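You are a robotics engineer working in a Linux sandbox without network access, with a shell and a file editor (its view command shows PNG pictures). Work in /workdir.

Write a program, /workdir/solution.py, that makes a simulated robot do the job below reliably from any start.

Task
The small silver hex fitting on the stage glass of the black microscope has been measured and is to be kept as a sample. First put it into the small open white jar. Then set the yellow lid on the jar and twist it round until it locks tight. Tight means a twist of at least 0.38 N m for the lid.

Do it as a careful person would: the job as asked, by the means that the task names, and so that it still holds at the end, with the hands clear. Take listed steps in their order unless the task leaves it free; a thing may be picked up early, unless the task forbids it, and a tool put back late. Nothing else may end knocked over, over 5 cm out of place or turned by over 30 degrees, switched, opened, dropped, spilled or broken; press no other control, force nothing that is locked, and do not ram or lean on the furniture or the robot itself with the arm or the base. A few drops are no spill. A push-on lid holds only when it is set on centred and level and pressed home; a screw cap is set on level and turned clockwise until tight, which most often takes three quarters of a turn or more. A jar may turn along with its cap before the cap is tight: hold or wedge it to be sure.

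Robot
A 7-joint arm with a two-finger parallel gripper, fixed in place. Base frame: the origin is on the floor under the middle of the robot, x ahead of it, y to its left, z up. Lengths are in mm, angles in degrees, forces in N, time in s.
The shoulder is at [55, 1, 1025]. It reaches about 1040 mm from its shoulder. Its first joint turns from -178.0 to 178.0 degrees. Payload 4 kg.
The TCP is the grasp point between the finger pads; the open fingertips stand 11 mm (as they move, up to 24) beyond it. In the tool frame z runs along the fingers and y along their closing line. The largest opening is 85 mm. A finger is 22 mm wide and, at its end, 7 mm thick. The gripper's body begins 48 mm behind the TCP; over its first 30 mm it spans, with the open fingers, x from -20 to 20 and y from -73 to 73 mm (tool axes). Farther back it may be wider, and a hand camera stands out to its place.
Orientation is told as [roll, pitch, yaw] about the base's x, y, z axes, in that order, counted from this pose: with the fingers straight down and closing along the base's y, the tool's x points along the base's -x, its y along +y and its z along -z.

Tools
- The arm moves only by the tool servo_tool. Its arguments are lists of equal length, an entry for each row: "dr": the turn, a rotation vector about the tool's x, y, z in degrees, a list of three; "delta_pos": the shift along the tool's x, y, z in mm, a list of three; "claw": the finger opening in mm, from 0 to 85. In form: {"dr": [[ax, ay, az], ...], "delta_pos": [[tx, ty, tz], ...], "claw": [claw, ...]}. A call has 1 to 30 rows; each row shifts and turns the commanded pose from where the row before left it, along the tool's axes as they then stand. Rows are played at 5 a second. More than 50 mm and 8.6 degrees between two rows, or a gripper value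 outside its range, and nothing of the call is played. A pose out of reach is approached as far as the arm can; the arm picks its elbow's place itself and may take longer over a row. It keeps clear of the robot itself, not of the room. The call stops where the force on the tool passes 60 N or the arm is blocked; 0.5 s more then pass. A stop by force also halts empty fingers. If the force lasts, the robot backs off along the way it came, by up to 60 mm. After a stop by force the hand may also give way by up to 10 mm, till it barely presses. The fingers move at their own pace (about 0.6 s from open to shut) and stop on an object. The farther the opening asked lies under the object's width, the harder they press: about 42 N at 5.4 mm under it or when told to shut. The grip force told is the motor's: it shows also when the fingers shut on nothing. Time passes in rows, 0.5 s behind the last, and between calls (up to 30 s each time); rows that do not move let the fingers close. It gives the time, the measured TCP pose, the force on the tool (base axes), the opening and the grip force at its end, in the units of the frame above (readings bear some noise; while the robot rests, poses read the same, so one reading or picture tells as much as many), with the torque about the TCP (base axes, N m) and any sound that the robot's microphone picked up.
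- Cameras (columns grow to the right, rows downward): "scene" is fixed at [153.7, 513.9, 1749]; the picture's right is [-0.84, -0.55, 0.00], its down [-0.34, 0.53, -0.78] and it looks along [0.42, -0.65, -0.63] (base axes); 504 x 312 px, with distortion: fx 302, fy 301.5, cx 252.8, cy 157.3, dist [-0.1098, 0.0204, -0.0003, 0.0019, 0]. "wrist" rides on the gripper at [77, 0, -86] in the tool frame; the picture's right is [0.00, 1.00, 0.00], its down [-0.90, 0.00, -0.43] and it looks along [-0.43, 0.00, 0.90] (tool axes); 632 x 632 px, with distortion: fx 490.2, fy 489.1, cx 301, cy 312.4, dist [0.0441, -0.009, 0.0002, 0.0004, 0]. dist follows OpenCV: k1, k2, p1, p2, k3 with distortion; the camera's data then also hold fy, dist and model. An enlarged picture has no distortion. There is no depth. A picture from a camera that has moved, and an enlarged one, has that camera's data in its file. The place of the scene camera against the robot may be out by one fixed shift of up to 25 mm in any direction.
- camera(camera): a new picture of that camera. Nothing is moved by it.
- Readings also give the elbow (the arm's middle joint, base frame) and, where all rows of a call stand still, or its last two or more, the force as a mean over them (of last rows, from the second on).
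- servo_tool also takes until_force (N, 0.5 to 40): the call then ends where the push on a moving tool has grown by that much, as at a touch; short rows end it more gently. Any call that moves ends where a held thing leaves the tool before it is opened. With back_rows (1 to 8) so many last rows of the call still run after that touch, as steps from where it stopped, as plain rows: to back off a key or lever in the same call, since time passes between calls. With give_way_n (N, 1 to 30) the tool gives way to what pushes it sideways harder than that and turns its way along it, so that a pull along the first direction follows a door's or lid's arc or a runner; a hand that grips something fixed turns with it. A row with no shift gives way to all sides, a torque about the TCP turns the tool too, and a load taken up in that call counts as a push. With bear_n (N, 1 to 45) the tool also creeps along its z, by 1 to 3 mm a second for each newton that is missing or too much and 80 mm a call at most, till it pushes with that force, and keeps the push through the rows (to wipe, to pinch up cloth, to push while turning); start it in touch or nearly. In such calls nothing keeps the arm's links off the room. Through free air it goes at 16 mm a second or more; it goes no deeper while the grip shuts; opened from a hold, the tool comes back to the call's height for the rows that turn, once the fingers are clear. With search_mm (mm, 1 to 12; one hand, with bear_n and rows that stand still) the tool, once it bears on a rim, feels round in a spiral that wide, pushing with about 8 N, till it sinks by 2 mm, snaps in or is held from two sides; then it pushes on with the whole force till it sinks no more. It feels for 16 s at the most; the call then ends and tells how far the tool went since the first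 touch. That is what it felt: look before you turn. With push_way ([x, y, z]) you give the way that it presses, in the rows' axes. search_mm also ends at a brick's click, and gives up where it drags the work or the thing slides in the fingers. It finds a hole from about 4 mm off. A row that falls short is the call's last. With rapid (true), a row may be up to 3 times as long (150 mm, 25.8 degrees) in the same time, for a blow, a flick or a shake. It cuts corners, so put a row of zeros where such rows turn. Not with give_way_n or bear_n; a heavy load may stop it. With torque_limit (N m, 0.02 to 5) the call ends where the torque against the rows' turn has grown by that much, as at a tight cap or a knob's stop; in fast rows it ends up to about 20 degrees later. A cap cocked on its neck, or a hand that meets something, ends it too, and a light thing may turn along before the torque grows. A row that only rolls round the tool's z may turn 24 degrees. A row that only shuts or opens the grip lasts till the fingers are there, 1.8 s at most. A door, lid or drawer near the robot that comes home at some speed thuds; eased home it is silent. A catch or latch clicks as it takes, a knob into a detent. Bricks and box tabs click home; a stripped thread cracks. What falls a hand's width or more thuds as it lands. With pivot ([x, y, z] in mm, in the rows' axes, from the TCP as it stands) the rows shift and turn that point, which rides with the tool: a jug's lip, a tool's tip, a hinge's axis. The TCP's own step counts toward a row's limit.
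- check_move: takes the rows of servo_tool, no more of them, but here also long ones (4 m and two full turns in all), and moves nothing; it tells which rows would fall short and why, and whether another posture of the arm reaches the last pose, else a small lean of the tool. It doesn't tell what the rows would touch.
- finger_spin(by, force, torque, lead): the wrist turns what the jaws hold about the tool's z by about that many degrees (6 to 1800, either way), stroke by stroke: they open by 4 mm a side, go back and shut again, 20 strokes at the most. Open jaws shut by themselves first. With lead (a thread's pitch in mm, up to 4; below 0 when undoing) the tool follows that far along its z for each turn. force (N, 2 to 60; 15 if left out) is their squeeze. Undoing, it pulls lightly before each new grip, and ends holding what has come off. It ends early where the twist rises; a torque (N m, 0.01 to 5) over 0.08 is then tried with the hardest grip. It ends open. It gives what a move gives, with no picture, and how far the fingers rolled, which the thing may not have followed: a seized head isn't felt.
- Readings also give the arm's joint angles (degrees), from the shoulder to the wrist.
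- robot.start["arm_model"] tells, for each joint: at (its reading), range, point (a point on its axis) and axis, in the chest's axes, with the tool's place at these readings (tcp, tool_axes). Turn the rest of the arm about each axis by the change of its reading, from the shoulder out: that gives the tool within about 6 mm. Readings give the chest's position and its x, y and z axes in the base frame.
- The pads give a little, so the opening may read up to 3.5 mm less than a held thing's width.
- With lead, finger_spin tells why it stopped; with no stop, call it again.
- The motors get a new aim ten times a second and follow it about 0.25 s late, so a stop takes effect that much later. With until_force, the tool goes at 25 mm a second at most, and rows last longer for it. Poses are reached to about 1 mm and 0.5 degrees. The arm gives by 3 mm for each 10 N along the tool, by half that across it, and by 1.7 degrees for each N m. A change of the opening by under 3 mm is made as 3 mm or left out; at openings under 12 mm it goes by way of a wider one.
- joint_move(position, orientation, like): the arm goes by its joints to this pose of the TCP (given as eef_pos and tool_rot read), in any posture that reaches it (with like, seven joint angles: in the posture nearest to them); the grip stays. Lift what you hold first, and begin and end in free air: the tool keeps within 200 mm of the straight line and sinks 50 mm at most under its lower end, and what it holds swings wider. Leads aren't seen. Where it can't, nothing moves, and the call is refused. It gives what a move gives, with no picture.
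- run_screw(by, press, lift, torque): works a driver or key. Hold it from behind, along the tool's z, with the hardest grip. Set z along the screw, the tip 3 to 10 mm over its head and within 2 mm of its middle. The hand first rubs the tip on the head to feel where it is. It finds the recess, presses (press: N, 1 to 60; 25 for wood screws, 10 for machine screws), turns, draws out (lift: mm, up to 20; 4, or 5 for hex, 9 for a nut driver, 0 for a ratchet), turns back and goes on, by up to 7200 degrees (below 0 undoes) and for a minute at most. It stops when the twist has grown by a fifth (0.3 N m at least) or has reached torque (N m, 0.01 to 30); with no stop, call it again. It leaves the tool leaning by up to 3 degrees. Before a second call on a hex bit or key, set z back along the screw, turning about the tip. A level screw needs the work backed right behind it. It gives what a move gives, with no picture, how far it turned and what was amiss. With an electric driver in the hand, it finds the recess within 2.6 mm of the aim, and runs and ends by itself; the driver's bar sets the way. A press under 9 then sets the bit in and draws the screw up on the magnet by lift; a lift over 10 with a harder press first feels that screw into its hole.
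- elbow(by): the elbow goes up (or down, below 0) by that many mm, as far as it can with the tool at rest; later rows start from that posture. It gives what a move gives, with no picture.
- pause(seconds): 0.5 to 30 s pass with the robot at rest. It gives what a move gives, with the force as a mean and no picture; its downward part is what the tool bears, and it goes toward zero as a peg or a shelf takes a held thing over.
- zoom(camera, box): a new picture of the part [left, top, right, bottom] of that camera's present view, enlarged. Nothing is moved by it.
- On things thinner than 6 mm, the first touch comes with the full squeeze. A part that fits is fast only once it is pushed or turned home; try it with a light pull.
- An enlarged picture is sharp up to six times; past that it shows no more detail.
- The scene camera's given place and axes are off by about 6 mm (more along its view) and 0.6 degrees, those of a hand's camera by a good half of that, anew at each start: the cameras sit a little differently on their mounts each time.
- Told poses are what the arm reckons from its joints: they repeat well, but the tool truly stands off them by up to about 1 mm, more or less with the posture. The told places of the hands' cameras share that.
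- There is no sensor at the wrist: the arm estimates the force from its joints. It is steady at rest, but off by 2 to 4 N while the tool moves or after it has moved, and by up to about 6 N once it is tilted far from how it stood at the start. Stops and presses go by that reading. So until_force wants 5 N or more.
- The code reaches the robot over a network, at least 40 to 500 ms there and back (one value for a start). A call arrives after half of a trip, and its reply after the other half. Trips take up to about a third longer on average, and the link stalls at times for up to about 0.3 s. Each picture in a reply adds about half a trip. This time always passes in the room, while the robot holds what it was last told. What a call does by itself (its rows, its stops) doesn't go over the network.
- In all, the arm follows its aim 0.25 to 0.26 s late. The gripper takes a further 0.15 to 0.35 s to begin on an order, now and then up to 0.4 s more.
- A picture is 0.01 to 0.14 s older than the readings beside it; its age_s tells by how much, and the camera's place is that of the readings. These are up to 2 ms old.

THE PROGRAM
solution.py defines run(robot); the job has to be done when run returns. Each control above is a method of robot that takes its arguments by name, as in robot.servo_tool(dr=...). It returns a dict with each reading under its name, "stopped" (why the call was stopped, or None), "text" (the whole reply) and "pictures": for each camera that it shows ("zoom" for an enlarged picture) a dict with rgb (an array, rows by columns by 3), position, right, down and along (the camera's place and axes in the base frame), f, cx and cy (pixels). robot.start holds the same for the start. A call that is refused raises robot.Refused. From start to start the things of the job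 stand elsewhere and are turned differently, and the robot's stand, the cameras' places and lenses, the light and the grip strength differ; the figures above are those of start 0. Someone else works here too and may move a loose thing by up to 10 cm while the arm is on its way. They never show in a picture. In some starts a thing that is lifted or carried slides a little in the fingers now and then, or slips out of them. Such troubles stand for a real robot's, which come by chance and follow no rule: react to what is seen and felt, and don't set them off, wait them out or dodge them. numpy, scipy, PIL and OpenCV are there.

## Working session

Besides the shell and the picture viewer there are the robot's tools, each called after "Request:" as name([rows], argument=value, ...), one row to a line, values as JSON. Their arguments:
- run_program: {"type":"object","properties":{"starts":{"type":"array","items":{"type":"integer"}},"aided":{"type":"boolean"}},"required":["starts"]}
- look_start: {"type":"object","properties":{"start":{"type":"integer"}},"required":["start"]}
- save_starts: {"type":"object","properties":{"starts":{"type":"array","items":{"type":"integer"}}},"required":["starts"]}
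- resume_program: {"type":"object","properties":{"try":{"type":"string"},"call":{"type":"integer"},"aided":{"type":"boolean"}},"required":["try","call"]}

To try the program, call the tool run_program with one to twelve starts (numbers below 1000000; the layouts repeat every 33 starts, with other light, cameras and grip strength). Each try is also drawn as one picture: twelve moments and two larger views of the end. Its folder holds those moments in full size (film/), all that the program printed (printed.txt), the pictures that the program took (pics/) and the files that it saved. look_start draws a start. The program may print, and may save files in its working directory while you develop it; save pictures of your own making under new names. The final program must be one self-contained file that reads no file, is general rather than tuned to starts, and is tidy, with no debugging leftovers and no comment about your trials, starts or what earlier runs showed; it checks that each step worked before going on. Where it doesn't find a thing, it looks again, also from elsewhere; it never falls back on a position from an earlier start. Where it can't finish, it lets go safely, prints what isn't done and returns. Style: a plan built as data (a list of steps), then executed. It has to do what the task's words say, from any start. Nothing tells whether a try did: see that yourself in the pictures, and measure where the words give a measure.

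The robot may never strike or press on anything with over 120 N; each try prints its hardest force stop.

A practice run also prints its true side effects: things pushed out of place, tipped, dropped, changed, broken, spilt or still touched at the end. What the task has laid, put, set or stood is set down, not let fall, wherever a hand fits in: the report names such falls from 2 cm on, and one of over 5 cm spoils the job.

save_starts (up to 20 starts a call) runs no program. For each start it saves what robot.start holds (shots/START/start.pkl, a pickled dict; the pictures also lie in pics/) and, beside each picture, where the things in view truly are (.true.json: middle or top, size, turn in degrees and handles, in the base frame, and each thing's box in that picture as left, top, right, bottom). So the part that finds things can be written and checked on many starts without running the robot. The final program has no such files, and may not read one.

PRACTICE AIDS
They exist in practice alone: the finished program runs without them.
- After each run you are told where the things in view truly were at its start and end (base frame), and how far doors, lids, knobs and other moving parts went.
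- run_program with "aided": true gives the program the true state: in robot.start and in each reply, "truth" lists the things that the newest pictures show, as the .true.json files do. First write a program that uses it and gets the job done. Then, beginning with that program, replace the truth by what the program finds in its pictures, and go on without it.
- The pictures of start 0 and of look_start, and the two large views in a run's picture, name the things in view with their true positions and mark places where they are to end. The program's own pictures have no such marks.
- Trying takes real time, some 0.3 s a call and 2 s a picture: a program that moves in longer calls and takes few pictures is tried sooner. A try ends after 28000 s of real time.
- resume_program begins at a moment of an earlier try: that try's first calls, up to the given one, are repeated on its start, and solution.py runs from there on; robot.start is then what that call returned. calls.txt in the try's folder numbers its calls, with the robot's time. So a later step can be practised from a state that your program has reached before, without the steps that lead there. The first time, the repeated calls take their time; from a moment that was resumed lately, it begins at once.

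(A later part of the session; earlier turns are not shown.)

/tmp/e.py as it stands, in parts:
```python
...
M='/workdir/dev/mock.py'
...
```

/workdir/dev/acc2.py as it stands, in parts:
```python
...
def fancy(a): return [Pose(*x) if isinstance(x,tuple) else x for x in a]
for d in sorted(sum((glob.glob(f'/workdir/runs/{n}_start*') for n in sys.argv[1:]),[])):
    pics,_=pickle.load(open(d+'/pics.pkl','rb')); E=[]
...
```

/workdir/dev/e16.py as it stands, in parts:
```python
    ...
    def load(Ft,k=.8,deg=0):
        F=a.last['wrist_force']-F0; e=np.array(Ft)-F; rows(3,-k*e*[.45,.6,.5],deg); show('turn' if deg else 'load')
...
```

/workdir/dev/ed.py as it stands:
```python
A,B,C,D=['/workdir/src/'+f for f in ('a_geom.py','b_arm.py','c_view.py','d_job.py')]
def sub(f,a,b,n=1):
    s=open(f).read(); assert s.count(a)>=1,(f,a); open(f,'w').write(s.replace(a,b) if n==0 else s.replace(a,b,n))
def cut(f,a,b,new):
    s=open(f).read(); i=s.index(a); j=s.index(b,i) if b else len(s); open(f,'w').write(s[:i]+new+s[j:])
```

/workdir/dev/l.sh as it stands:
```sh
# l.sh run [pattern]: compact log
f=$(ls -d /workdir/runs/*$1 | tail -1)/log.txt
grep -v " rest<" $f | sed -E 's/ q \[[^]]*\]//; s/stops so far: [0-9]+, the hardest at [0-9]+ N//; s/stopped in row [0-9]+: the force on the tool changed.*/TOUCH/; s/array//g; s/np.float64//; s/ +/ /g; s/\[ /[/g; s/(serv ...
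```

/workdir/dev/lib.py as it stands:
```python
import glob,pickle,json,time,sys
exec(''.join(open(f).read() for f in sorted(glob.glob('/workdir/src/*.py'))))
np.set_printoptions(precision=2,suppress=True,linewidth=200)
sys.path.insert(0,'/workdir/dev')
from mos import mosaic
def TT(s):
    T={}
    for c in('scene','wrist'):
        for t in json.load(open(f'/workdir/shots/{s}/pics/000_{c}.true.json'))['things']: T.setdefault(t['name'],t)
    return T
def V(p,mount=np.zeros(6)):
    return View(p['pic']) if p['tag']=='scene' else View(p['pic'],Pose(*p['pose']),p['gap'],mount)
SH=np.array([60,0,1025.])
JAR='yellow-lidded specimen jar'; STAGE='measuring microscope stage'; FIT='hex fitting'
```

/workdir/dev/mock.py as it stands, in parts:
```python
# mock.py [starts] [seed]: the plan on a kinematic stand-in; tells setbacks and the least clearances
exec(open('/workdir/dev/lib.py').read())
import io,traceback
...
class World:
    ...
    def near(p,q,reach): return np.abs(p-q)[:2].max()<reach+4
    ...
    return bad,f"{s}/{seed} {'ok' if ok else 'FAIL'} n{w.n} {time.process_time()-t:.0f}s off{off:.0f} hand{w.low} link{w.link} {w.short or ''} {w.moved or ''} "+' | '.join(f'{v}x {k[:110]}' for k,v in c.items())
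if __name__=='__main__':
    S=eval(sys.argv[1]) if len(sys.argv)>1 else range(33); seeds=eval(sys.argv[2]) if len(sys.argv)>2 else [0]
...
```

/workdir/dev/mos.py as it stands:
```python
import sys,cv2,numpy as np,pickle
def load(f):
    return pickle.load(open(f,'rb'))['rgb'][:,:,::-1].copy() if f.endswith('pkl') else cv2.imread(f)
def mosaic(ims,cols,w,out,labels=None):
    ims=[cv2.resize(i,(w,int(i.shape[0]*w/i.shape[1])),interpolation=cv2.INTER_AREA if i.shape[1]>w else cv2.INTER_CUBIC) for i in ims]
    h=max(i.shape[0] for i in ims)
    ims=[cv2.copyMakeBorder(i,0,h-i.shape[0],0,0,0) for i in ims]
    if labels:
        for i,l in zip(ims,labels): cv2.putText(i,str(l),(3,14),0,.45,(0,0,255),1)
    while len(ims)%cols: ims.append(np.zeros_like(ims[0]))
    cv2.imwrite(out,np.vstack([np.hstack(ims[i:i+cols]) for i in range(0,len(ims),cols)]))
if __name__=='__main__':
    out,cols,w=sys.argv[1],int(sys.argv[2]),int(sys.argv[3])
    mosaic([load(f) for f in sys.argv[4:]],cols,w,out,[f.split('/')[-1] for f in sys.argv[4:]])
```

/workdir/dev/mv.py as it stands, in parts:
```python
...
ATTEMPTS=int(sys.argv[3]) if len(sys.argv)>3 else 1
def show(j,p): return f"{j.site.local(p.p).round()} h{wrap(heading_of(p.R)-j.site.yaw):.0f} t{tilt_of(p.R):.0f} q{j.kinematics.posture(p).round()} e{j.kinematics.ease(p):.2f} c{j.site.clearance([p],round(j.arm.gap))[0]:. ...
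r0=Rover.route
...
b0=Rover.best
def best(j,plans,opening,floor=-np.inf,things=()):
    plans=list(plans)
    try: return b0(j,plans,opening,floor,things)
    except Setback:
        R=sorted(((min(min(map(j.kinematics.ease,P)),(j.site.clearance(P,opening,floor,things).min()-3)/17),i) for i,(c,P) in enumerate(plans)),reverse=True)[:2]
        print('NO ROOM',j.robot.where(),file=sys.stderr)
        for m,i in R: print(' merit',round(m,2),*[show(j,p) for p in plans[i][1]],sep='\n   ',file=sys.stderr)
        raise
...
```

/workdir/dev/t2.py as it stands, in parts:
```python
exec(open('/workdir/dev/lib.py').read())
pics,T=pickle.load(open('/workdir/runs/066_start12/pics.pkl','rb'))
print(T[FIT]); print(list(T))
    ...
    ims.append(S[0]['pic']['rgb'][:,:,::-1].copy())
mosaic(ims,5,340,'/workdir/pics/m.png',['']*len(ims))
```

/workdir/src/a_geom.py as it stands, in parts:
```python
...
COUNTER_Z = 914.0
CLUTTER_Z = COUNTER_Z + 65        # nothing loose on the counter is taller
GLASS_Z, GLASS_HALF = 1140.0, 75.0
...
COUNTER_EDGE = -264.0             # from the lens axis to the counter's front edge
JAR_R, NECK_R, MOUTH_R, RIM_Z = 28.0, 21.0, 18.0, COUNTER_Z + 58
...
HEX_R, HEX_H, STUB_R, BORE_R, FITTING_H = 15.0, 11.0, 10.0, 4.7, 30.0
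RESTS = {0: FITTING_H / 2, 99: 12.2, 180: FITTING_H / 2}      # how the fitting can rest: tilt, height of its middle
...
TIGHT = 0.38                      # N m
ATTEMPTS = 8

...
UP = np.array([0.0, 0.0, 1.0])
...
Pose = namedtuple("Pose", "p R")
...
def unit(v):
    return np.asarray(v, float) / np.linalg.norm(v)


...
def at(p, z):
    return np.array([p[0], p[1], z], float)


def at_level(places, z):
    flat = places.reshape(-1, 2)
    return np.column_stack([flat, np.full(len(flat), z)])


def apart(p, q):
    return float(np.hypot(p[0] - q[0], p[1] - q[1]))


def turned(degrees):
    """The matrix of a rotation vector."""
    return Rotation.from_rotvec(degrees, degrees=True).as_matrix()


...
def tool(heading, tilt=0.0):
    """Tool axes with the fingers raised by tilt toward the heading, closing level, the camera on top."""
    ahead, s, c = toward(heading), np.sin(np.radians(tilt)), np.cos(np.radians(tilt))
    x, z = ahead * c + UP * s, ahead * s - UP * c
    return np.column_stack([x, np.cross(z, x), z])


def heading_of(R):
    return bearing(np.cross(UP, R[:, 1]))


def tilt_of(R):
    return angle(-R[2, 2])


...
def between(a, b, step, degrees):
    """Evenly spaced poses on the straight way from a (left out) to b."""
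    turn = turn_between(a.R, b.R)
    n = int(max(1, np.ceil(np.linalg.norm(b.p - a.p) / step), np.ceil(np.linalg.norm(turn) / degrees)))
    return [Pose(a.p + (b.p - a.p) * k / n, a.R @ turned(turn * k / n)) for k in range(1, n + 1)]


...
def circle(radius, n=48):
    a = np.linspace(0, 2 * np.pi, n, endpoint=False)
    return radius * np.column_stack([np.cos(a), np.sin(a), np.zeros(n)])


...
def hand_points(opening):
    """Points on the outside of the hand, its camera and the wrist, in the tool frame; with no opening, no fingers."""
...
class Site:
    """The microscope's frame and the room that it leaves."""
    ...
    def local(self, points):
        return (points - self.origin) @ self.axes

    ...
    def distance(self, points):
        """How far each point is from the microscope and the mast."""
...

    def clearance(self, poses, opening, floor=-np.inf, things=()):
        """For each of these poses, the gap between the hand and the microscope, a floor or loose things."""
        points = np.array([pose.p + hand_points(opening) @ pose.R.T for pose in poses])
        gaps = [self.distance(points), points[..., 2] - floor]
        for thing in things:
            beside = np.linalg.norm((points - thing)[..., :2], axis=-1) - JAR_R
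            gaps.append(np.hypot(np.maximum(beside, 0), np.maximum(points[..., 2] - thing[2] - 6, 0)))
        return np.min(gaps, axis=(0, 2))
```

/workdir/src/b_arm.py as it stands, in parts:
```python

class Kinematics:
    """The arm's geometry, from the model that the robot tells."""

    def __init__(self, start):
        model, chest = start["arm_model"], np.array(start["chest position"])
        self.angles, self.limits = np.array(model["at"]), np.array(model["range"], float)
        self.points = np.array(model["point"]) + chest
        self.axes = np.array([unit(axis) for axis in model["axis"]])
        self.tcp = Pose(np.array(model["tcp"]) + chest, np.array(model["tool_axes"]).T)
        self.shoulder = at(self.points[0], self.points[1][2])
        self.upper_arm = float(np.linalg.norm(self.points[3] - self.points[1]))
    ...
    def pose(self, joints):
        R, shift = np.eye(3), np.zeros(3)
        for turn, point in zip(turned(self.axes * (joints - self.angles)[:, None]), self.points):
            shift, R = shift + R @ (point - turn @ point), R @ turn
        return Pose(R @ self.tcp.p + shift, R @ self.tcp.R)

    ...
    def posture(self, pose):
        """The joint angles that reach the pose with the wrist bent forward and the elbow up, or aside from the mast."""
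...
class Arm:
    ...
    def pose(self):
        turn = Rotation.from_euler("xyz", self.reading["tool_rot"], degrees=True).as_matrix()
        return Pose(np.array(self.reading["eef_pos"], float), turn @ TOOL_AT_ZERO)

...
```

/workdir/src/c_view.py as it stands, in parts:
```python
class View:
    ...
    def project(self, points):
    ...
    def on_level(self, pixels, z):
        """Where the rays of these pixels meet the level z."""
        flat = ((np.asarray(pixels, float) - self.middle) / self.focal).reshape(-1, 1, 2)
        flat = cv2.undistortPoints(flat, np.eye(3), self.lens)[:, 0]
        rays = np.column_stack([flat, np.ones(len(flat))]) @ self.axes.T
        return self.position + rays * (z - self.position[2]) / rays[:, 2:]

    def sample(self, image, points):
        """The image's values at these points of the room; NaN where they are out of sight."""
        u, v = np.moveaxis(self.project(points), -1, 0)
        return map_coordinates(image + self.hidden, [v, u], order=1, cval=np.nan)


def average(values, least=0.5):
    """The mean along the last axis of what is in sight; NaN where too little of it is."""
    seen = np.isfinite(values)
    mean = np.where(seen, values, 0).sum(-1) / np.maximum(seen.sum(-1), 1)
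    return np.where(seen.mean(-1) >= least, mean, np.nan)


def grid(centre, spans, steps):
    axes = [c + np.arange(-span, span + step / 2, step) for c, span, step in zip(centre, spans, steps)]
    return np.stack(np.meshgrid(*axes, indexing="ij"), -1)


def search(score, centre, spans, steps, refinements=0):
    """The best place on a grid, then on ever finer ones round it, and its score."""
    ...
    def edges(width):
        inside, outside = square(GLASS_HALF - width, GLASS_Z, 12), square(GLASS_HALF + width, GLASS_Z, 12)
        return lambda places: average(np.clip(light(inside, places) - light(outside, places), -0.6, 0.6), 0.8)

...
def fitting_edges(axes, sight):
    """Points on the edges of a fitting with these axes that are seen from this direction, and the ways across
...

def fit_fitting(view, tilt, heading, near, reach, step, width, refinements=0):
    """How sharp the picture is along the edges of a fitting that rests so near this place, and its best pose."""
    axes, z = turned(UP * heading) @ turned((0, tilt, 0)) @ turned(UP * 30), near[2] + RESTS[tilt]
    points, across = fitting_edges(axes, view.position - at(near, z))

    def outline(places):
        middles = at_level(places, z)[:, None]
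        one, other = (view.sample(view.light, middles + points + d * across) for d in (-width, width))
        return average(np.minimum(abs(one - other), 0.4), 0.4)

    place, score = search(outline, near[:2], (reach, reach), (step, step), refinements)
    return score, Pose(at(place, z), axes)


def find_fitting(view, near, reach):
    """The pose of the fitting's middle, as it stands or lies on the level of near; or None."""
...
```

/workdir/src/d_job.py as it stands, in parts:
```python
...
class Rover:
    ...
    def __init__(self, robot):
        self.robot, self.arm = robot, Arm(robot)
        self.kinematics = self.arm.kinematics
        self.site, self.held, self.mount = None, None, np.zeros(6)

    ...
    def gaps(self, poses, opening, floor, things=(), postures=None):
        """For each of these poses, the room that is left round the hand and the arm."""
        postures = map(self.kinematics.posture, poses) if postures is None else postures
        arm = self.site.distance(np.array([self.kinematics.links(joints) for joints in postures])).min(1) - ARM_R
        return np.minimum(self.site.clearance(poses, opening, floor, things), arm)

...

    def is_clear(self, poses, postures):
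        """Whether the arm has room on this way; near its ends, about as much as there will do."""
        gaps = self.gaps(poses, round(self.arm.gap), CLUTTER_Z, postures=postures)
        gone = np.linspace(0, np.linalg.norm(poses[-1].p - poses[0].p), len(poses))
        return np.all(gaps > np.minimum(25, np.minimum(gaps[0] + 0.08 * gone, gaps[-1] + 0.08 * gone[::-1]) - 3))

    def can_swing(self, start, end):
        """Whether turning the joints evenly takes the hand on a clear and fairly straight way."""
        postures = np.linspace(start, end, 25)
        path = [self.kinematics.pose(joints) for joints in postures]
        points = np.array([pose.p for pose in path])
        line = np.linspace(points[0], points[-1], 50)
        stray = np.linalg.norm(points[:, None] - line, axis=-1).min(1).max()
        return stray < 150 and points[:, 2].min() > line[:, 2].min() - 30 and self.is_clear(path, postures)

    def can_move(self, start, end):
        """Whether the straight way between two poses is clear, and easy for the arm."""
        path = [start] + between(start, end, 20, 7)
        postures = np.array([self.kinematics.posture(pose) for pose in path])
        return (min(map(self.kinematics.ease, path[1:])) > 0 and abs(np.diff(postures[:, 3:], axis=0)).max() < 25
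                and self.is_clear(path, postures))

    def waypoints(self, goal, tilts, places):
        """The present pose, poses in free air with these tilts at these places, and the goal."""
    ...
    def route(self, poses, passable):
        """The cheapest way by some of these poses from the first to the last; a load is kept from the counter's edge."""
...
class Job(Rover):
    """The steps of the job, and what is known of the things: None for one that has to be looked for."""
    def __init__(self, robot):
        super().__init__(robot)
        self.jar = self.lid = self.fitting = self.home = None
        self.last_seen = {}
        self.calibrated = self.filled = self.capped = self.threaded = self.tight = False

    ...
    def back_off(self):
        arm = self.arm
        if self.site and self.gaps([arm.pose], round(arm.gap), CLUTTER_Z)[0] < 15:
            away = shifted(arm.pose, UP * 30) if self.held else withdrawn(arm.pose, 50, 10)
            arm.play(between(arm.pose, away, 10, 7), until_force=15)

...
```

Request:
run_program(starts=[0,4,7], aided=true)

```text
start 0: the program ran to its end; ended at 110 s after 52 calls; force stops 0; side effects: none; picture: runs/067_start0/film.png
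truly, at the start (base frame, mm): hex fitting middle [668.0, -235.0, 1155.0], turned 179.0 degrees; yellow-lidded specimen jar middle [479.0, 144.0, 943.0], turned 160.0 degrees; measuring microscope lamp dial middle [541.0, -90.0, 978.0], turned to 180.0 degrees (shut 0.0, open 180.0); lid middle [550.0, 220.0, 921.0], turned -90.0 degrees; measuring microscope stage middle [690.0, -201.0, 1114.0], slid to 0.0 (shut -20.0, open 20.0); measuring microscope cross slide middle [689.0, -200.0, 1062.0], slid to 0.0 (shut -20.0, open 20.0)
truly, at the end (base frame, mm): hex fitting middle [650.0, 171.0, 929.0], turned 159.0 degrees; yellow-lidded specimen jar middle [479.0, 144.0, 943.0], turned 160.0 degrees; lid middle [550.0, 220.0, 921.0], turned -90.0 degrees; measuring microscope lamp dial middle [541.0, -90.0, 978.0], turned to 180.0 degrees (shut 0.0, open 180.0); third counter unit shallow drawer middle [630.0, 155.0, 766.0], slid to 0.0 (shut 0.0, open 394.0); micrometer case middle [650.0, 420.0, 926.0], turned -90.0 degrees; outside micrometer middle [650.0, 415.0, 935.0], turned -90.0 degrees; measuring microscope cross slide middle [689.0, -200.0, 1062.0], slid to 0.0 (shut -20.0, open 20.0); measuring microscope stage middle [690.0, -201.0, 1114.0], slid to 0.0 (shut -20.0, open 20.0)
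truly, parts that move: measuring microscope lamp dial turns from 0 (shut) to 180 (open) degrees: 180 at the start, 180 to 180 on the way, 180 at the end; measuring microscope stage slides from -20 (shut) to 20 (open) mm: 0 at the start, 0 to 0 on the way, 0 at the end; measuring microscope cross slide slides from -20 (shut) to 20 (open) mm: 0 at the start, 0 to 0 on the way, 0 at the end; measuring microscope head slides from 0 (shut) to 40 (open) mm: 10 at the start, 10 to 10 on the way, 10 at the end; measuring microscope front feed screw turns from -3600 (shut) to 3600 (open) degrees: 0 at the start, 0 to 0 on the way, 0 at the end; third counter unit shallow drawer slides from 0 (shut) to 394 (open) mm: 0 at the start, 0 to 0 on the way, 0 at the end; measuring microscope side feed screw turns from -3600 (shut) to 3600 (open) degrees: 0 at the start, 0 to 0 on the way, 0 at the end; fourth counter unit shallow drawer slides from 0 (shut) to 394 (open) mm: 0 at the start, 0 to 0 on the way, 0 at the end

start 4: the program ran to its end; ended at 537 s after 286 calls; force stops 0; side effects: none; picture: runs/067_start4/film.png
truly, at the start (base frame, mm): hex fitting middle [743.0, -209.0, 1155.0], turned -68.0 degrees; yellow-lidded specimen jar middle [738.0, 131.0, 943.0], turned -35.0 degrees; measuring microscope lamp dial middle [591.0, -140.0, 978.0], turned to 180.0 degrees (shut 0.0, open 180.0); lid middle [550.0, 256.0, 921.0], turned -90.0 degrees
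truly, at the end (base frame, mm): hex fitting middle [691.0, 151.0, 933.0], turned -69.0 degrees; yellow-lidded specimen jar middle [683.0, 146.0, 943.0], turned -41.0 degrees; lid middle [550.0, 256.0, 921.0], turned -90.0 degrees; third counter unit shallow drawer middle [680.0, 105.0, 766.0], slid to 0.0 (shut 0.0, open 394.0); measuring microscope lamp dial middle [591.0, -140.0, 978.0], turned to 180.0 degrees (shut 0.0, open 180.0); instrument case middle [900.0, 176.0, 944.0], turned -90.0 degrees; micrometer case middle [650.0, 456.0, 926.0], turned -90.0 degrees; instrument case middle [850.0, 376.0, 927.0], turned -93.0 degrees; outside micrometer middle [650.0, 451.0, 935.0], turned -90.0 degrees; measuring microscope cross slide middle [739.0, -250.0, 1062.0], slid to 0.0 (shut -20.0, open 20.0); measuring microscope stage middle [740.0, -251.0, 1114.0], slid to 0.0 (shut -20.0, open 20.0)
truly, parts that move: measuring microscope lamp dial turns from 0 (shut) to 180 (open) degrees: 180 at the start, 180 to 180 on the way, 180 at the end; measuring microscope head slides from 0 (shut) to 40 (open) mm: 10 at the start, 10 to 10 on the way, 10 at the end; measuring microscope stage slides from -20 (shut) to 20 (open) mm: 0 at the start, 0 to 0 on the way, 0 at the end; measuring microscope cross slide slides from -20 (shut) to 20 (open) mm: 0 at the start, 0 to 0 on the way, 0 at the end; measuring microscope front feed screw turns from -3600 (shut) to 3600 (open) degrees: 0 at the start, 0 to 0 on the way, 0 at the end; third counter unit shallow drawer slides from 0 (shut) to 394 (open) mm: 0 at the start, 0 to 0 on the way, 0 at the end; digital indicator data button slides from 0 (shut) to 3 (open) mm: -0 at the start, -0 to -0 on the way, -0 at the end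; digital indicator power button slides from 0 (shut) to 3 (open) mm: -0 at the start, -0 to -0 on the way, -0 at the end

start 7: the program ran to its end; ended at 326 s after 167 calls; force stops 1, the hardest at 65 N; side effects: none; picture: runs/067_start7/film.png
truly, at the start (base frame, mm): hex fitting middle [639.0, 37.0, 1155.0], turned -128.0 degrees; yellow-lidded specimen jar middle [409.0, 467.0, 943.0], turned 63.0 degrees; measuring microscope lamp dial middle [441.0, 160.0, 978.0], turned to 180.0 degrees (shut 0.0, open 180.0); measuring microscope stage middle [590.0, 49.0, 1114.0], slid to 0.0 (shut -20.0, open 20.0); measuring microscope front feed screw middle [424.0, -13.0, 1062.0], turned to 0.0 degrees (shut -3600.0, open 3600.0); measuring microscope cross slide middle [589.0, 50.0, 1062.0], slid to 0.0 (shut -20.0, open 20.0); lid middle [495.0, 470.0, 921.0], turned -90.0 degrees; third counter unit shallow drawer middle [530.0, 405.0, 766.0], slid to 0.0 (shut 0.0, open 394.0); measuring microscope head middle [635.0, 50.0, 1423.0], slid to 10.0 (shut 0.0, open 40.0)
truly, at the end (base frame, mm): hex fitting middle [412.0, 470.0, 933.0], turned -123.0 degrees; yellow-lidded specimen jar middle [408.0, 468.0, 943.0], turned 63.0 degrees; lid middle [495.0, 470.0, 921.0], turned -90.0 degrees; micrometer case middle [595.0, 670.0, 926.0], turned -90.0 degrees; measuring microscope cross slide middle [589.0, 50.0, 1062.0], slid to 0.0 (shut -20.0, open 20.0); measuring microscope stage middle [590.0, 49.0, 1114.0], slid to 0.0 (shut -20.0, open 20.0); measuring microscope front feed screw middle [424.0, -13.0, 1062.0], turned to 0.0 degrees (shut -3600.0, open 3600.0)
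truly, parts that move: measuring microscope lamp dial turns from 0 (shut) to 180 (open) degrees: 180 at the start, 180 to 180 on the way, 180 at the end; measuring microscope stage slides from -20 (shut) to 20 (open) mm: 0 at the start, 0 to 0 on the way, 0 at the end; measuring microscope front feed screw turns from -3600 (shut) to 3600 (open) degrees: 0 at the start, 0 to 0 on the way, 0 at the end; measuring microscope cross slide slides from -20 (shut) to 20 (open) mm: 0 at the start, 0 to 0 on the way, 0 at the end; third counter unit shallow drawer slides from 0 (shut) to 394 (open) mm: 0 at the start, 0 to 0 on the way, 0 at the end; measuring microscope head slides from 0 (shut) to 40 (open) mm: 10 at the start, 10 to 10 on the way, 10 at the end; measuring microscope side feed screw turns from -3600 (shut) to 3600 (open) degrees: 0 at the start, 0 to 0 on the way, 0 at the end; measuring microscope focus screw turns from 0 (shut) to 1440 (open) degrees: 360 at the start, 360 to 360 on the way, 360 at the end
```

```bash
cd /workdir; tail -12 runs/067_start0/log.txt | cut -c1-200; for s in 4 7; do sh dev/l.sh 067_start$s "STEP|^[a-z][a-z ]*: |DROP|find_fitting|jar_is|stopped" 150 | sed 's/, .axis.,//' | awk '/find the fitting/{p=1} p' | head -75; done
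```

```text
45 PIC 10 drop<action | fit[650, 171, 929]y159t0 jar[479, 144, 943]y160t0 lid[550, 220, 921]y-90t0
46 t101 joint swing<go<drop [ 633.4  183.7 1072.5] h-49.8 t25.0 r0.0 F [ 1.5 -0.7  1. ] Tz -0.11 g 85.1 0.0 q [ 31  37   2  55  24  84 -81] 
47 t102 servo rest<drop<action [ 633.6  183.6 1072.4] h-49.8 t25.0 r0.0 F [ 1.6 -0.8  1. ] Tz -0.1 g 85.1 0.0 q [ 31  37   2  55  24  84 -81] 
48 PIC 11 drop<action | fit[650, 171, 929]y159t0 jar[479, 144, 943]y160t0 lid[550, 220, 921]y-90t0
STEP find the fitting call 48
49 t104 servo grip<look_down_on_jar<locate_fitting [ 633.5  183.6 1072.9] h-49.8 t25.0 r0.0 F [ 0.3 -1.  -0.3] Tz -0.09 g 62.1 0.0 q [ 31  37   2  55  24  84 -81] 
50 t109 joint swing<go<look_down_on_jar [ 436.5  130.3 1030.3] h19.0 t0.1 r-0.1 F [ 1.3 -1.8  0.9] Tz -0.03 g 62.1 0.0 q [17 14 -2 94  0 73  0] 
51 t110 servo rest<look_down_on_jar<locate_fitting [ 436.4  130.2 1029.8] h19.0 t0.1 r-0.1 F [ 0.8 -1.8  1. ] Tz -0.03 g 62.1 0.1 q [17 14 -2 94  0 73  0] 
52 PIC 12 look_down_on_jar<locate_fitting<action | fit[650, 171, 929]y159t0 jar[479, 144, 943]y160t0 lid[550, 220, 921]y-90t0
    find_jar [479.3 144.  972. ] [1.13, 0.79] 0.0s
    jar_is_filled True [0.45, 737.0] 0.0s
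The fitting is in the jar and the lid is tight.
STEP find the fitting call 105
 find_fitting (([742.7, -208.5, 1155. ]) ([0., 0.])) [0.21, 0.0] 0.3s
STEP take the fitting call 109
 find_fitting (([742.7, -209. , 1155. ]) ([0., 0.])) [0.26, 0.0] 0.4s
 find_fitting (([742.5, -209. , 1155. ]) ([0., 0.])) [0.34, 0.0] 0.3s
STEP put the fitting into the jar call 120
DROP [-137.6 285.2 1008.9]
STEP find the fitting call 132
 jar_is_filled False [0.33, 699.0] 0.0s
 find_fitting (([598.6, 70.7, 929. ]) ([0., 0.])) [0.19, 180.0] 0.3s
STEP take the fitting call 140
 find_fitting (([597.9, 71. , 929. ]) ([0., 0.])) [0.2, 180.0] 0.4s
 find_fitting (([598.2, 71.3, 929. ]) ([0., 0.])) [0.31, 180.0] 0.3s
STEP put the fitting into the jar call 151
152 t286 move<go<drop [604.2 22.5 1082.6] h-42.4 t57.7 r0.3 F [1.4 -1. -2.5] Tz -0.07 g 0.0 16.5 heard: thud stopped in row 6: the held thing left the
put the fitting into the jar: the arm did not get there (stopped in row 6: the held thing left the tool; the commanded pose is now the measured one)
STEP find the jar call 153
STEP find the fitting call 157
 jar_is_filled False [0.31, 692.0] 0.0s
 find_fitting (([594.3, 44.1, 929. ]) ([0., 0.])) [0.19, 180.0] 0.3s
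STEP take the fitting call 166
 find_fitting (([594. , 44.1, 929. ]) ([0., 0.])) [0.23, 0.0] 0.4s
take the fitting: the fitting is not as it was
STEP take the fitting call 173
 find_fitting (([594. , 44.3, 929. ]) ([0., 0.])) [0.22, 0.0] 0.4s
 find_fitting (([593.6, 43.8, 929. ]) ([0., -0.])) [0.29, 180.0] 0.3s
STEP put the fitting into the jar call 183
DROP [-124.7 326.4 1139.7]
STEP find the fitting call 193
 jar_is_filled False [0.32, 700.0] 0.0s
 find_fitting (([797. , -12.7, 929. ]) ([0., 0.])) [0.21, 0.0] 0.3s
STEP take the fitting call 220
 find_fitting (([796.2, -13.7, 929. ]) ([0., 0.])) [0.21, 180.0] 0.4s
take the fitting: the fitting is not as it was
STEP take the fitting call 226
 find_fitting (([796.6, -13.7, 929. ]) ([0., 0.])) [0.21, 0.0] 0.5s
take the fitting: the fitting is not as it was
STEP take the fitting call 231
 find_fitting (([797.4, -13.3, 929. ]) ([0., 0.])) [0.22, 0.0] 0.3s
 find_fitting (([797.7, -12.7, 929. ]) ([0., 0.])) [0.34, 0.0] 0.2s
STEP put the fitting into the jar call 241
DROP [-129.4 252.9 1040.1]
STEP find the fitting call 251
 jar_is_filled False [0.31, 699.0] 0.0s
 find_fitting (([637.5, 38. , 929. ]) ([0., 0.])) [0.18, 0.0] 0.3s
STEP take the fitting call 260
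 find_fitting (([637.7, 38.3, 929. ]) ([0., 0.])) [0.24, 0.0] 0.3s
 find_fitting (([637.5, 37.2, 929. ]) ([0., 0.])) [0.31, 180.0] 0.2s
STEP put the fitting into the jar call 271
 jar_is_filled True [1.08, 828.0] 0.0s
STEP find the fitting call 41
 find_fitting (([640.7, 38.5, 1155. ]) ([0., 0.])) [0.29, 0.0] 0.3s
STEP take the fitting call 45
 find_fitting (([640.1, 36.7, 1155. ]) ([0., 0.])) [0.25, 0.0] 0.4s
 find_fitting (([641.1, 37.5, 1155. ]) ([0., 0.])) [0.32, 0.0] 0.3s
STEP put the fitting into the jar call 57
DROP [-45.1 266.3 1020.5]
STEP find the fitting call 70
 jar_is_filled False [0.36, 737.0] 0.0s
 find_fitting (([499.7, 251.2, 926.2]) ([-8.9, 55.9])) [0.24, 99.0] 0.3s
STEP take the fitting call 78
 find_fitting (([498.4, 253.6, 926.2]) ([-8.9, 55.9])) [0.31, 99.0] 0.4s
 find_fitting (([499.3, 253.9, 926.2]) ([-8.9, 55.9])) [0.37, 99.0] 0.3s
STEP put the fitting into the jar call 89
90 t180 move<go<drop [495.9 309.7 1042.6] h89.6 t6.3 r5.8 F [-1.4 2.9 2.4] Tz 0.07 g 20.4 24.9 stopped in row 7: the force on the tool passed its limi
put the fitting into the jar: the arm did not get there (stopped in row 7: the force on the tool passed its limit at 65 N (the readings are from after
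STEP put the fitting into the jar call 92
DROP [-49.2 280.6 1019.7]
STEP find the fitting call 104
 jar_is_filled False [0.35, 731.0] 0.0s
 find_fitting (([538.5, 357.3, 929. ]) ([0., 0.])) [0.24, 0.0] 0.3s
STEP take the fitting call 112
 find_fitting (([538.4, 356.7, 929. ]) ([0., 0.])) [0.24, 0.0] 0.4s
 find_fitting (([538.1, 357.5, 929. ]) ([0., 0.])) [0.3, 180.0] 0.3s
STEP put the fitting into the jar call 123
DROP [-42.9 339.6 1096.7]
STEP find the fitting call 134
 jar_is_filled False [0.37, 723.0] 0.0s
 find_fitting (([540.2, 435.8, 929. ]) ([0., 0.])) [0.22, 0.0] 0.3s
STEP take the fitting call 142
 find_fitting (([541.3, 435.8, 929. ]) ([0., 0.])) [0.26, 0.0] 0.4s
 find_fitting (([540.7, 435.5, 929. ]) ([0., 0.])) [0.31, 0.0] 0.3s
STEP put the fitting into the jar call 153
 jar_is_filled True [1.01, 742.0] 0.0s
```

```bash
cd /workdir; cat > dev/fd.py <<'E'
exec(open('/workdir/dev/lib.py').read())
def fitpics(runs=('067',)):
    for d in sorted(sum((glob.glob(f'/workdir/runs/{n}_start*') for n in runs),[])):
        try: pics,_=pickle.load(open(d+'/pics.pkl','rb'))
        except Exception: continue
        for i,p in enumerate(pics):
            T={t['name']:t for t in p['truth'] or []}
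            yield d.split('/')[-1].replace('_start','.')+f':{i}',p,T
def free(p,T):
    if FIT not in T: return False
    c=np.array(T[FIT]['centre'],float); v=V(p,p['mount'])
    if not (c[2]<931 or abs(c[2]-1154)<3): return False
    return np.isfinite(v.sample(v.light,c+circle(14,8))).all()
def crop(p,c,pose=None,S=240):
    v=V(p,p['mount']); u=v.project(c); r=490*30/np.linalg.norm(c-v.position)
    k=S/(2*r); M=np.array([[k,0,S/2-k*u[0]],[0,k,S/2-k*u[1]]])
    im=cv2.warpAffine(p['pic']['rgb'][:,:,::-1].copy(),M,(S,S),flags=cv2.INTER_CUBIC)
    if pose is not None:
        P,_=fitting_edges(pose.R,v.position-pose.p)
        for q in v.project(pose.p+P)@M[:,:2].T+M[:,2]: cv2.circle(im,tuple(q.round().astype(int)),1,(0,0,255),-1)
    return im
if __name__=='__main__':
    ims,names=[],[]
    L=[(n,p,T) for n,p,T in fitpics() if free(p,T) and T[FIT]['centre'][2]<1000]
    print(len(L))
    for n,p,T in L[::3][:14]:
        c=np.array(T[FIT]['centre'],float); v=V(p,p['mount']); f=find_fitting(v,at(c,COUNTER_Z),3)
        ims+=[crop(p,c),crop(p,c,f)]; names+=[f"{n} t{T[FIT].get('tilt')}",f"{v.debug[0]:.2f} {v.debug[1]:.0f}"]
    mosaic(ims,8,210,'/workdir/pics/m.png',names)
E
python dev/fd.py; sh dev/l.sh 067_start7 "^(8[0-9]|9[0-4]) " 260
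```

```text
30
80 t168 swing<go<grasp_fitting [491.8 298.7 989.1] h98.8 t30.0 r0.2 F [-1.2 3.6 -0.6] Tz 0.23 g 38.4 0.1 
82 PIC 20 grasp_fitting<take_fitting<action fit[498, 252, 926]y23t99 jar[409, 467, 943]y63t0 lid[495, 470, 921]y-90t0
83 t171 move<grasp_fitting<take_fitting [492.9 288.6 966.7] h99.3 t30.1 r0.1 F [-2.8 0.7 -1.9] Tz 0.36 g 38.4 0.0 
84 t173 move<settle<grasp_fitting [495.7 272.8 941. ] h98.8 t29.8 r-0.3 F [-1.8 1.1 -1.5] Tz 0.2 g 38.4 0.0 
85 t174 grip<take<grasp_fitting [495.6 273. 941. ] h98.8 t29.8 r-0.3 F [-1.4 1.3 -1.4] Tz 0.18 g 20.4 25.3 
87 PIC 21 see_fitting<grasp_fitting<take_fitting<action fit[499, 252, 926]y23t99 jar[409, 467, 943]y63t0 lid[495, 470, 921]y-90t0
88 t177 move<grasp_fitting<take_fitting [495.3 273.2 946.2] h98.8 t29.7 r-0.3 F [0.4 0.6 -3.3] Tz -0.08 g 20.4 24.9 
89 t178 move<grasp_fitting<take_fitting [491.5 297.8 989.5] h98.8 t29.8 r-0.3 F [-3.2 1.3 -2.7] Tz 0.3 g 20.4 24.2 
90 t180 move<go<drop [495.9 309.7 1042.6] h89.6 t6.3 r5.8 F [-1.4 2.9 2.4] Tz 0.07 g 20.4 24.9 stopped in row 7: the force on the tool passed its limit at 65 N (the readings are from after
91 t182 recover [498.1 314.7 1034.2] h89.5 t6.0 r5.9 F [-1.2 3.6 -0.7] Tz 0.09 g 20.4 25.2 
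92 t184 back_off<recover [498.7 312.3 1063.2] h89.3 t6.1 r6.0 F [-3.4 1.4 -3. ] Tz -0.03 g 20.4 25.1 
93 t189 move<go<drop [520. 334.6 1036.9] h-14.4 t64.1 r-0.1 F [-1.1 2.6 -3.8] Tz -0.03 g 20.4 25.5 
94 t191 drop<action [519.5 363. 1036.7] h-14.7 t64.0 r-0.1 F [-0.8 2.5 -2.9] Tz -0.08 g 40.4 0.0 
```

View /workdir/pics/m.png

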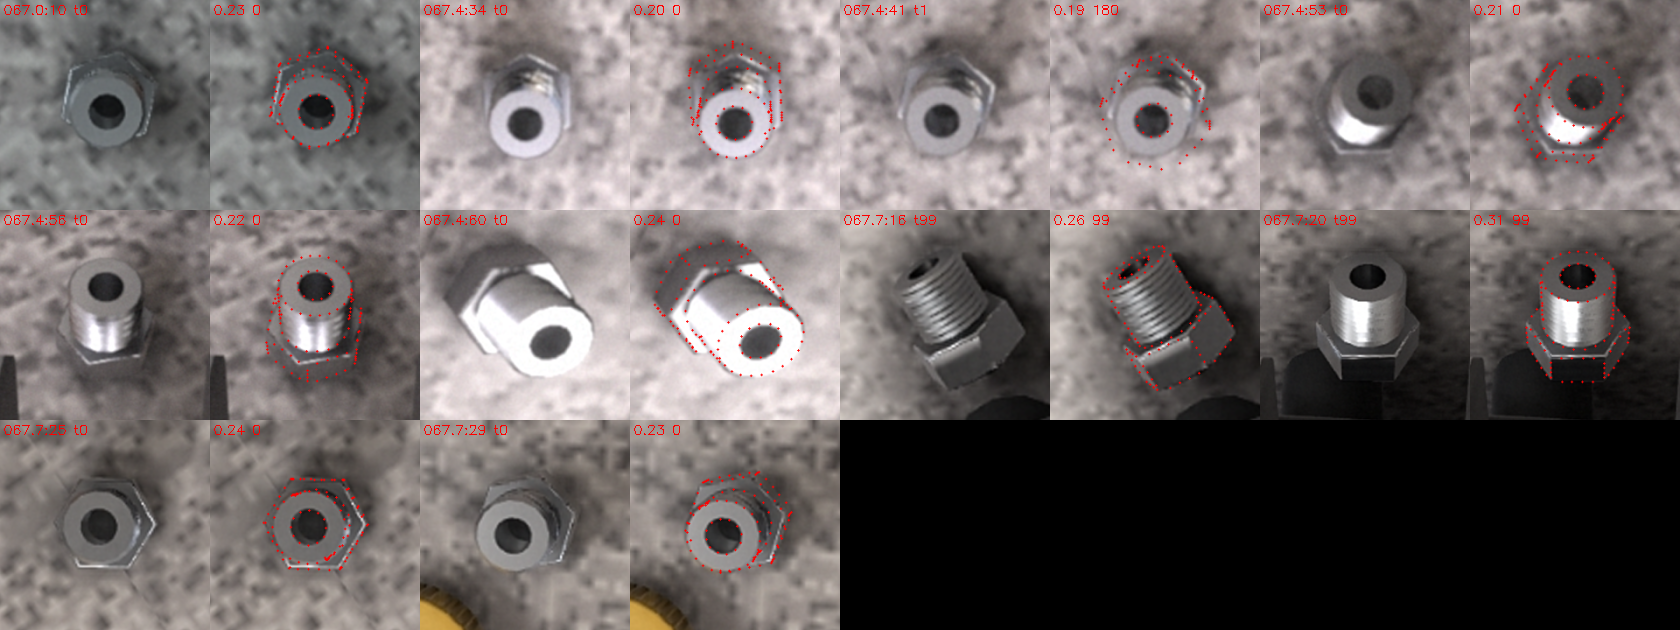

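```bash
cd /workdir; grep -E "^(89|90|91) " runs/067_start7/log.txt | cut -c1-330; cat > dev/t3.py <<'E'
exec(open('/workdir/dev/lib.py').read())
st=pickle.load(open('/workdir/runs/067_start7/states.pkl','rb'))[89]
class Rb: start=st['start']
j=Job(Rb); j.site=Site(*st['job']['site'][1:]); j.held=True; print(j.site.origin,j.site.yaw)
goal=Pose(np.array([520,334.6,1036.9]),tool(-14.4,64.1))
poses=j.waypoints(goal,(64,25),((-220,-110,-30),(-40,140,310),(1070,1205)))
r=j.route(poses,lambda a,b,*_:j.can_move(a,b)); a=j.arm.pose
for b in r:
    for p in between(a,b,30,7): print(j.site.local(p.p).round(),round(heading_of(p.R)),round(tilt_of(p.R)),j.gaps([p],20,CLUTTER_Z).round(),j.kinematics.posture(p).round())
    a=b; print()
E
python dev/t3.py | head -24; ls runs/067_start7/film | head -20
```

```text
89 t178 servo move<grasp_fitting<take_fitting [491.5 297.8 989.5] h98.8 t29.8 r-0.3 F [-3.2  1.3 -2.7] Tz 0.3 g 20.4 24.2 q [47 46 -2 56 24 98 50] 
90 t180 servo move<go<drop [ 495.9  309.7 1042.6] h89.6 t6.3 r5.8 F [-1.4  2.9  2.4] Tz 0.07 g 20.4 24.9 q [35 30 -6 68  9 80 48] stops so far: 1, the hardest at 65 N stopped in row 7: the force on the tool passed its limit at 65 N (the readings are from after
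91 t182 servo recover [ 498.1  314.7 1034.2] h89.5 t6.0 r5.9 F [-1.2  3.6 -0.7] Tz 0.09 g 20.4 25.2 q [33 29 -7 71  7 75 49] stops so far: 1, the hardest at 65 N
[590.4   49.34   0.  ] 0.8888888888888822
[-94. 252. 992.] 94 27 [-14.] [47. 43.  0. 59. 22. 94. 45.]
[-92. 254. 994.] 90 25 [-13.] [47. 40. -0. 63. 21. 90. 39.]
[-91. 255. 997.] 85 23 [-11.] [47. 38.  0. 66. 21. 85. 33.]
[-89. 257. 999.] 80 22 [-10.] [47. 35. -0. 70. 21. 81. 26.]
[ -88.  259. 1001.] 74 21 [-7.] [47. 33.  0. 74. 22. 76. 20.]
[ -86.  261. 1004.] 68 22 [-5.] [47. 31.  0. 77. 23. 71. 13.]
[ -85.  263. 1006.] 62 23 [-2.] [48. 29.  0. 81. 25. 67.  5.]
[ -83.  265. 1008.] 56 25 [-0.] [49. 27.  0. 84. 27. 63. -3.]
[ -82.  266. 1011.] 49 28 [1.] [ 49.  25.  -0.  88.  30.  59. -12.]
[ -80.  268. 1013.] 42 31 [3.] [ 50.  24.  -0.  91.  34.  56. -21.]
[ -79.  270. 1016.] 35 34 [5.] [ 52.  23.   0.  94.  38.  53. -32.]
[ -78.  272. 1018.] 29 37 [8.] [ 53.  22.   0.  96.  44.  51. -43.]
[ -76.  274. 1020.] 22 41 [10.] [ 54.  22.   0.  98.  49.  50. -55.]
[ -75.  275. 1023.] 16 44 [13.] [ 56.  22.   0. 100.  55.  50. -67.]
[ -73.  277. 1025.] 10 48 [17.] [ 58.  23.   0. 102.  61.  51. -79.]
[ -72.  279. 1027.] 5 51 [21.] [ 59.  24.  -0. 103.  66.  52. -90.]
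[ -70.  281. 1030.] -1 55 [24.] [  61.   25.   -0.  103.   70.   55. -101.]
[ -69.  283. 1032.] -6 58 [25.] [  62.   27.    0.  104.   73.   58. -111.]
[ -67.  284. 1035.] -10 61 [27.] [  64.   29.   -0.  103.   75.   61. -119.]
[ -66.  286. 1037.] -14 64 [30.] [  65.   31.    0.  102.   77.   65. -127.]

00_0s.png
01_20s.png
02_43s.png
03_61s.png
04_81s.png
05_100s.png
06_130s.png
07_157s.png
08_189s.png
09_229s.png
10_290s.png
11_326s.png
```

```bash
cd /workdir; cat > /tmp/e.py <<'E'
exec(open('dev/ed.py').read())
cut(A,'    def clearance(self','\n\nclass Kinematics' if '\n\nclass Kinematics' in open(A).read() else None,'''    def clearance(self, poses, opening, floor=0.0, things=()):
        """A row each for the microscope, a floor and these loose things: its gap to the hand at each pose."""
        points = np.array([pose.p + hand_points(opening) @ pose.R.T for pose in poses])
        gaps = [self.distance(points), points[..., 2] - floor]
        for thing in things:
            beside = np.linalg.norm((points - thing)[..., :2], axis=-1) - JAR_R
            gaps.append(np.hypot(np.maximum(beside, 0), np.maximum(points[..., 2] - thing[2] - 6, 0)))
        return np.min(gaps, axis=2)
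''')
sub(D,'floor=-np.inf','floor=0.0',0)
sub(D,'''        """For each of these poses, the room that is left round the hand and the arm."""''','''        """The rows of gaps round the hand at these poses, and one for the arm."""''')
sub(D,"return np.minimum(self.site.clearance(poses, opening, floor, things), arm)","return np.vstack([self.site.clearance(poses, opening, floor, things), arm])")
cut(D,'    def is_clear(','    def can_swing(','''    def is_clear(self, poses, postures):
        """Whether the arm has room on this way; near its ends, about as much as there will do."""
        jar = [] if self.jar is None else [self.jar + UP * 15 * bool(self.held)]
        gaps = self.gaps(poses, round(self.arm.gap), CLUTTER_Z, jar, postures)
        gone = np.linspace(0, np.linalg.norm(poses[-1].p - poses[0].p), len(poses))
        enough = np.minimum(gaps[:, :1] + 0.08 * gone, gaps[:, -1:] + 0.08 * gone[::-1])
        return np.all(gaps > np.minimum(25, enough - 3))

''')
sub(D,"self.site, self.held, self.mount = None, None, np.zeros(6)","self.site = self.jar = self.held = None\n        self.mount = np.zeros(6)")
sub(D,"self.jar = self.lid = self.fitting = self.home = None","self.lid = self.fitting = self.home = None")
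sub(D,"CLUTTER_Z)[0] < 15","CLUTTER_Z).min() < 15")
sub('/workdir/dev/mv.py','round(j.arm.gap))[0]','round(j.arm.gap)).min()'); sub('/workdir/dev/mv.py','floor=-np.inf','floor=0')
sub(C,'def fit_fitting(','''def fitting_faces(axes, sight):
    """Points on each flat face of a fitting with these axes that is seen from this direction, as for its edges."""
    faces = [(UP, circle(7.2, 10) + UP * FITTING_H), (-UP, np.vstack([circle(7.2, 6), circle(10.8, 12)]))]
    faces += [(out, np.array([13 * out + s * np.cross(UP, out) + z * UP for s in (-4.5, 0, 4.5) for z in (3, 8)]))
              for out in circle(1, 12)[1::2]]
    return [(points - UP * FITTING_H / 2) @ axes.T for out, points in faces if axes @ out @ unit(sight) > 0.35]


def fit_fitting(''')
cut(C,'    """How sharp the picture is along the edges of a fitting that rests so','    place, score = search(outline, near','''    """The best score and pose of a fitting that rests so near this place: sharp along its edges, even on its faces."""
    axes, z = turned(UP * heading) @ turned((0, tilt, 0)) @ turned(UP * 30), near[2] + RESTS[tilt]
    sight = view.position - at(near, z)
    (points, across), faces = fitting_edges(axes, sight), fitting_faces(axes, sight)

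    def outline(places):
        middles = at_level(places, z)[:, None]
        one, other = (view.sample(view.light, middles + points + d * across) for d in (-width, width))
        tones = [view.sample(view.light, middles + face) for face in faces]
        spread = np.hstack([abs(tone - average(tone)[:, None]) for tone in tones])
        return average(np.minimum(abs(one - other), CLIP), 0.4) - LAM * np.nan_to_num(average(spread, 0.1), nan=0.1)

''')
sub(A,'ATTEMPTS = 8','CLIP, LAM = 0.4, 1.0\nATTEMPTS = 8')
E
python /tmp/e.py; cat > dev/t4.py <<'E'
exec(open('/workdir/dev/fd.py').read().split("if __name__")[0])
L=[(n,p,T) for n,p,T in fitpics(('067','066')) if free(p,T) and (n.startswith('067') or T[FIT]['centre'][2]<1000)]
print(len(L))
def classes(v,near):
    out=[]
    for tilt in RESTS:
        rough=sorted([(*fit_fitting(v,tilt,h,near,6,2.0,1.4),h) for h in range(0,360 if tilt%180 else 60,15)],key=lambda f:-f[0])[:2]
        out.append(max(fit_fitting(v,tilt,h+t,at(P.p,near[2]),2.4,.8,W,1)[0] for _,P,h in rough for t in (-5,0,5)))
    return np.array(out)
for CLIP,LAM,W in ((.4,0,.7),(.4,1,.7),(.25,1,.7),(.25,.5,.7),(.4,2,.7),(.4,1,1.)):
    tr,mg,fp=[],[],[]
    for n,p,T in L:
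        c=np.array(T[FIT]['centre'],float); v=V(p,p['mount']); near=at(c,COUNTER_Z if c[2]<1000 else GLASS_Z)
        s=classes(v,near); k={0:0,1:0,99:1}.get(T[FIT].get('tilt'),2); tr.append(s[k]); mg.append(s[k]-np.delete(s,k).max())
        if c[2]<1000 and len(fp)<20: fp.append(classes(v,near+unit(at(v.on_level([300,250],914)[0]-c+.1,0))*45).max())
    print(CLIP,LAM,W,'true',np.percentile(tr,[0,10,50]),'margin',np.percentile(mg,[0,10,50]),'fp',np.percentile(fp,[50,90,100]),L[np.argmin(tr)][0],L[np.argmin(mg)][0])
E
python dev/t4.py
```

```text
46
0.4 0 0.7 true [0.16 0.18 0.23] margin [-0.03 -0.    0.04] fp [0.11 0.13 0.14] 067.4:36 067.4:36
0.4 1 0.7 true [0.04 0.15 0.18] margin [-0.02  0.04  0.09] fp [0.06 0.08 0.09] 067.7:6 067.7:6
0.25 1 0.7 true [0.01 0.11 0.13] margin [-0.04  0.02  0.07] fp [0.05 0.07 0.08] 067.7:6 067.7:6
0.25 0.5 0.7 true [0.07 0.13 0.15] margin [0.   0.03 0.06] fp [0.07 0.09 0.1 ] 067.7:6 067.7:6
0.4 2 0.7 true [-0.07  0.1   0.15] margin [-0.11  0.01  0.09] fp [0.03 0.05 0.06] 067.7:6 067.7:6
0.4 1 1.0 true [0.06 0.17 0.2 ] margin [-0.02  0.03  0.08] fp [0.08 0.12 0.12] 067.7:6 067.7:6
```

```bash
cd /workdir; cat > /tmp/e.py <<'E'
exec(open('dev/ed.py').read())
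sub(A,'CLIP, LAM = 0.4, 1.0\n','')
sub(C,"return average(np.minimum(abs(one - other), CLIP), 0.4) - LAM * np.nan_to_num(average(spread, 0.1), nan=0.1)","return average(np.minimum(abs(one - other), 0.4), 0.4) - np.nan_to_num(average(spread, 0.1), nan=0.1)")
sub(C,"spread = np.hstack([abs(tone - average(tone)[:, None]) for tone in tones])","spread = np.hstack([np.minimum(abs(tone - average(tone)[:, None]), 0.25) for tone in tones])")
E
python /tmp/e.py; cat > dev/t5.py <<'E'
exec(open('/workdir/dev/fd.py').read().split("if __name__")[0])
L=[(n,p,T) for n,p,T in fitpics(('067','066','065')) if free(p,T) and p['gap']>30 and not 'survey' in p['tag'] and not 'find_micro' in p['tag'] and (n.startswith('067') or T[FIT]['centre'][2]<1000)]
def site_of(n,p):
    if p.get('site'): return Site(*p['site'])
    return Site(*pickle.load(open('/workdir/dev/sites2.pkl','rb'))[int(n.split('.')[1].split(':')[0])])
def G(x,s): return cv2.GaussianBlur(x,(0,0),s)
def feats(v):
    l=v.light; rgb=np.log(v.picture['rgb'].astype(np.float32)+10)
    fine=abs(G(l,.8)-G(l,1.6)); coarse=abs(G(l,2)-G(l,5))
    blue=rgb[...,2]-rgb[...,0]
    return dict(fine=G(fine,6),fine2=np.sqrt(G(fine**2,6)),fine4=G(fine**4,5)**.25,ratio=np.sqrt(G(fine**2,7))/(np.sqrt(G(coarse**2,7))+.03),blue=G(blue,5))
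R={}
for n,p,T in L:
    c=np.array(T[FIT]['centre'],float); v=V(p,p['mount']); site=site_of(n,p); z=COUNTER_Z if c[2]<1000 else GLASS_Z
    P=at_level(grid(c[:2],(260,260),(4,4)),z+15); loc=site.local(P)
    ok=(loc[:,0]>COUNTER_EDGE+10)&(site.distance(P)>10) if z<1000 else (abs(loc[:,0])<110)&(abs(loc[:,1])<202)
    for k in (JAR,'lid'):
        if k in T and z<1000: ok&=np.hypot(*(P-T[k]['centre'])[:,:2].T)>35
    ok&=np.isfinite(v.sample(v.light,P)); P=P[ok]
    P=P[site.distance(np.linspace(P,P+(v.position-P)*.9,16)).min(0)>2]
    if not len(P) or np.hypot(*(P-c)[:,:2].T).min()>5: continue
    row=[]
    for k,f in feats(v).items():
        s=v.sample(f,P); r=0; Q=P
        while r<40:
            q=Q[s.argmax()]
            if apart(q,c)<14: break
            keep=np.hypot(*(Q-q)[:,:2].T)>14; Q,s=Q[keep],s[keep]; r+=1
        R.setdefault(k,[]).append(r); row.append(r)
    R.setdefault('n',[]).append(n)
for k in R: print(k,R[k] if k!='n' else len(R[k]))
E
python dev/t5.py
```

```text
fine [2, 0, 0, 22, 0, 3, 3, 2, 1, 0, 1, 0, 3, 4, 0, 1, 0, 1, 1, 1, 1, 0, 7, 4, 1, 4, 2, 0, 1, 0, 10, 1, 9, 10, 4, 6, 4, 7, 4]
fine2 [1, 3, 0, 24, 0, 3, 4, 4, 0, 0, 2, 2, 2, 4, 0, 1, 1, 1, 1, 1, 5, 0, 9, 8, 1, 5, 3, 1, 0, 0, 10, 2, 15, 12, 3, 6, 8, 10, 9]
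fine4 [3, 4, 1, 6, 0, 3, 7, 3, 0, 0, 2, 3, 1, 4, 1, 1, 2, 1, 1, 1, 5, 0, 8, 7, 1, 6, 3, 2, 0, 0, 11, 3, 16, 12, 1, 7, 12, 13, 4]
ratio [21, 17, 15, 40, 2, 1, 1, 14, 0, 0, 0, 0, 1, 0, 0, 0, 6, 12, 36, 28, 0, 2, 0, 21, 6, 21, 5, 0, 0, 0, 15, 3, 31, 0, 40, 0, 6, 1, 9]
blue [0, 0, 0, 40, 6, 3, 0, 25, 6, 0, 0, 0, 0, 0, 0, 0, 0, 0, 0, 0, 0, 0, 0, 0, 0, 40, 40, 3, 0, 0, 0, 3, 0, 0, 0, 1, 0, 0, 0]
n 39
```

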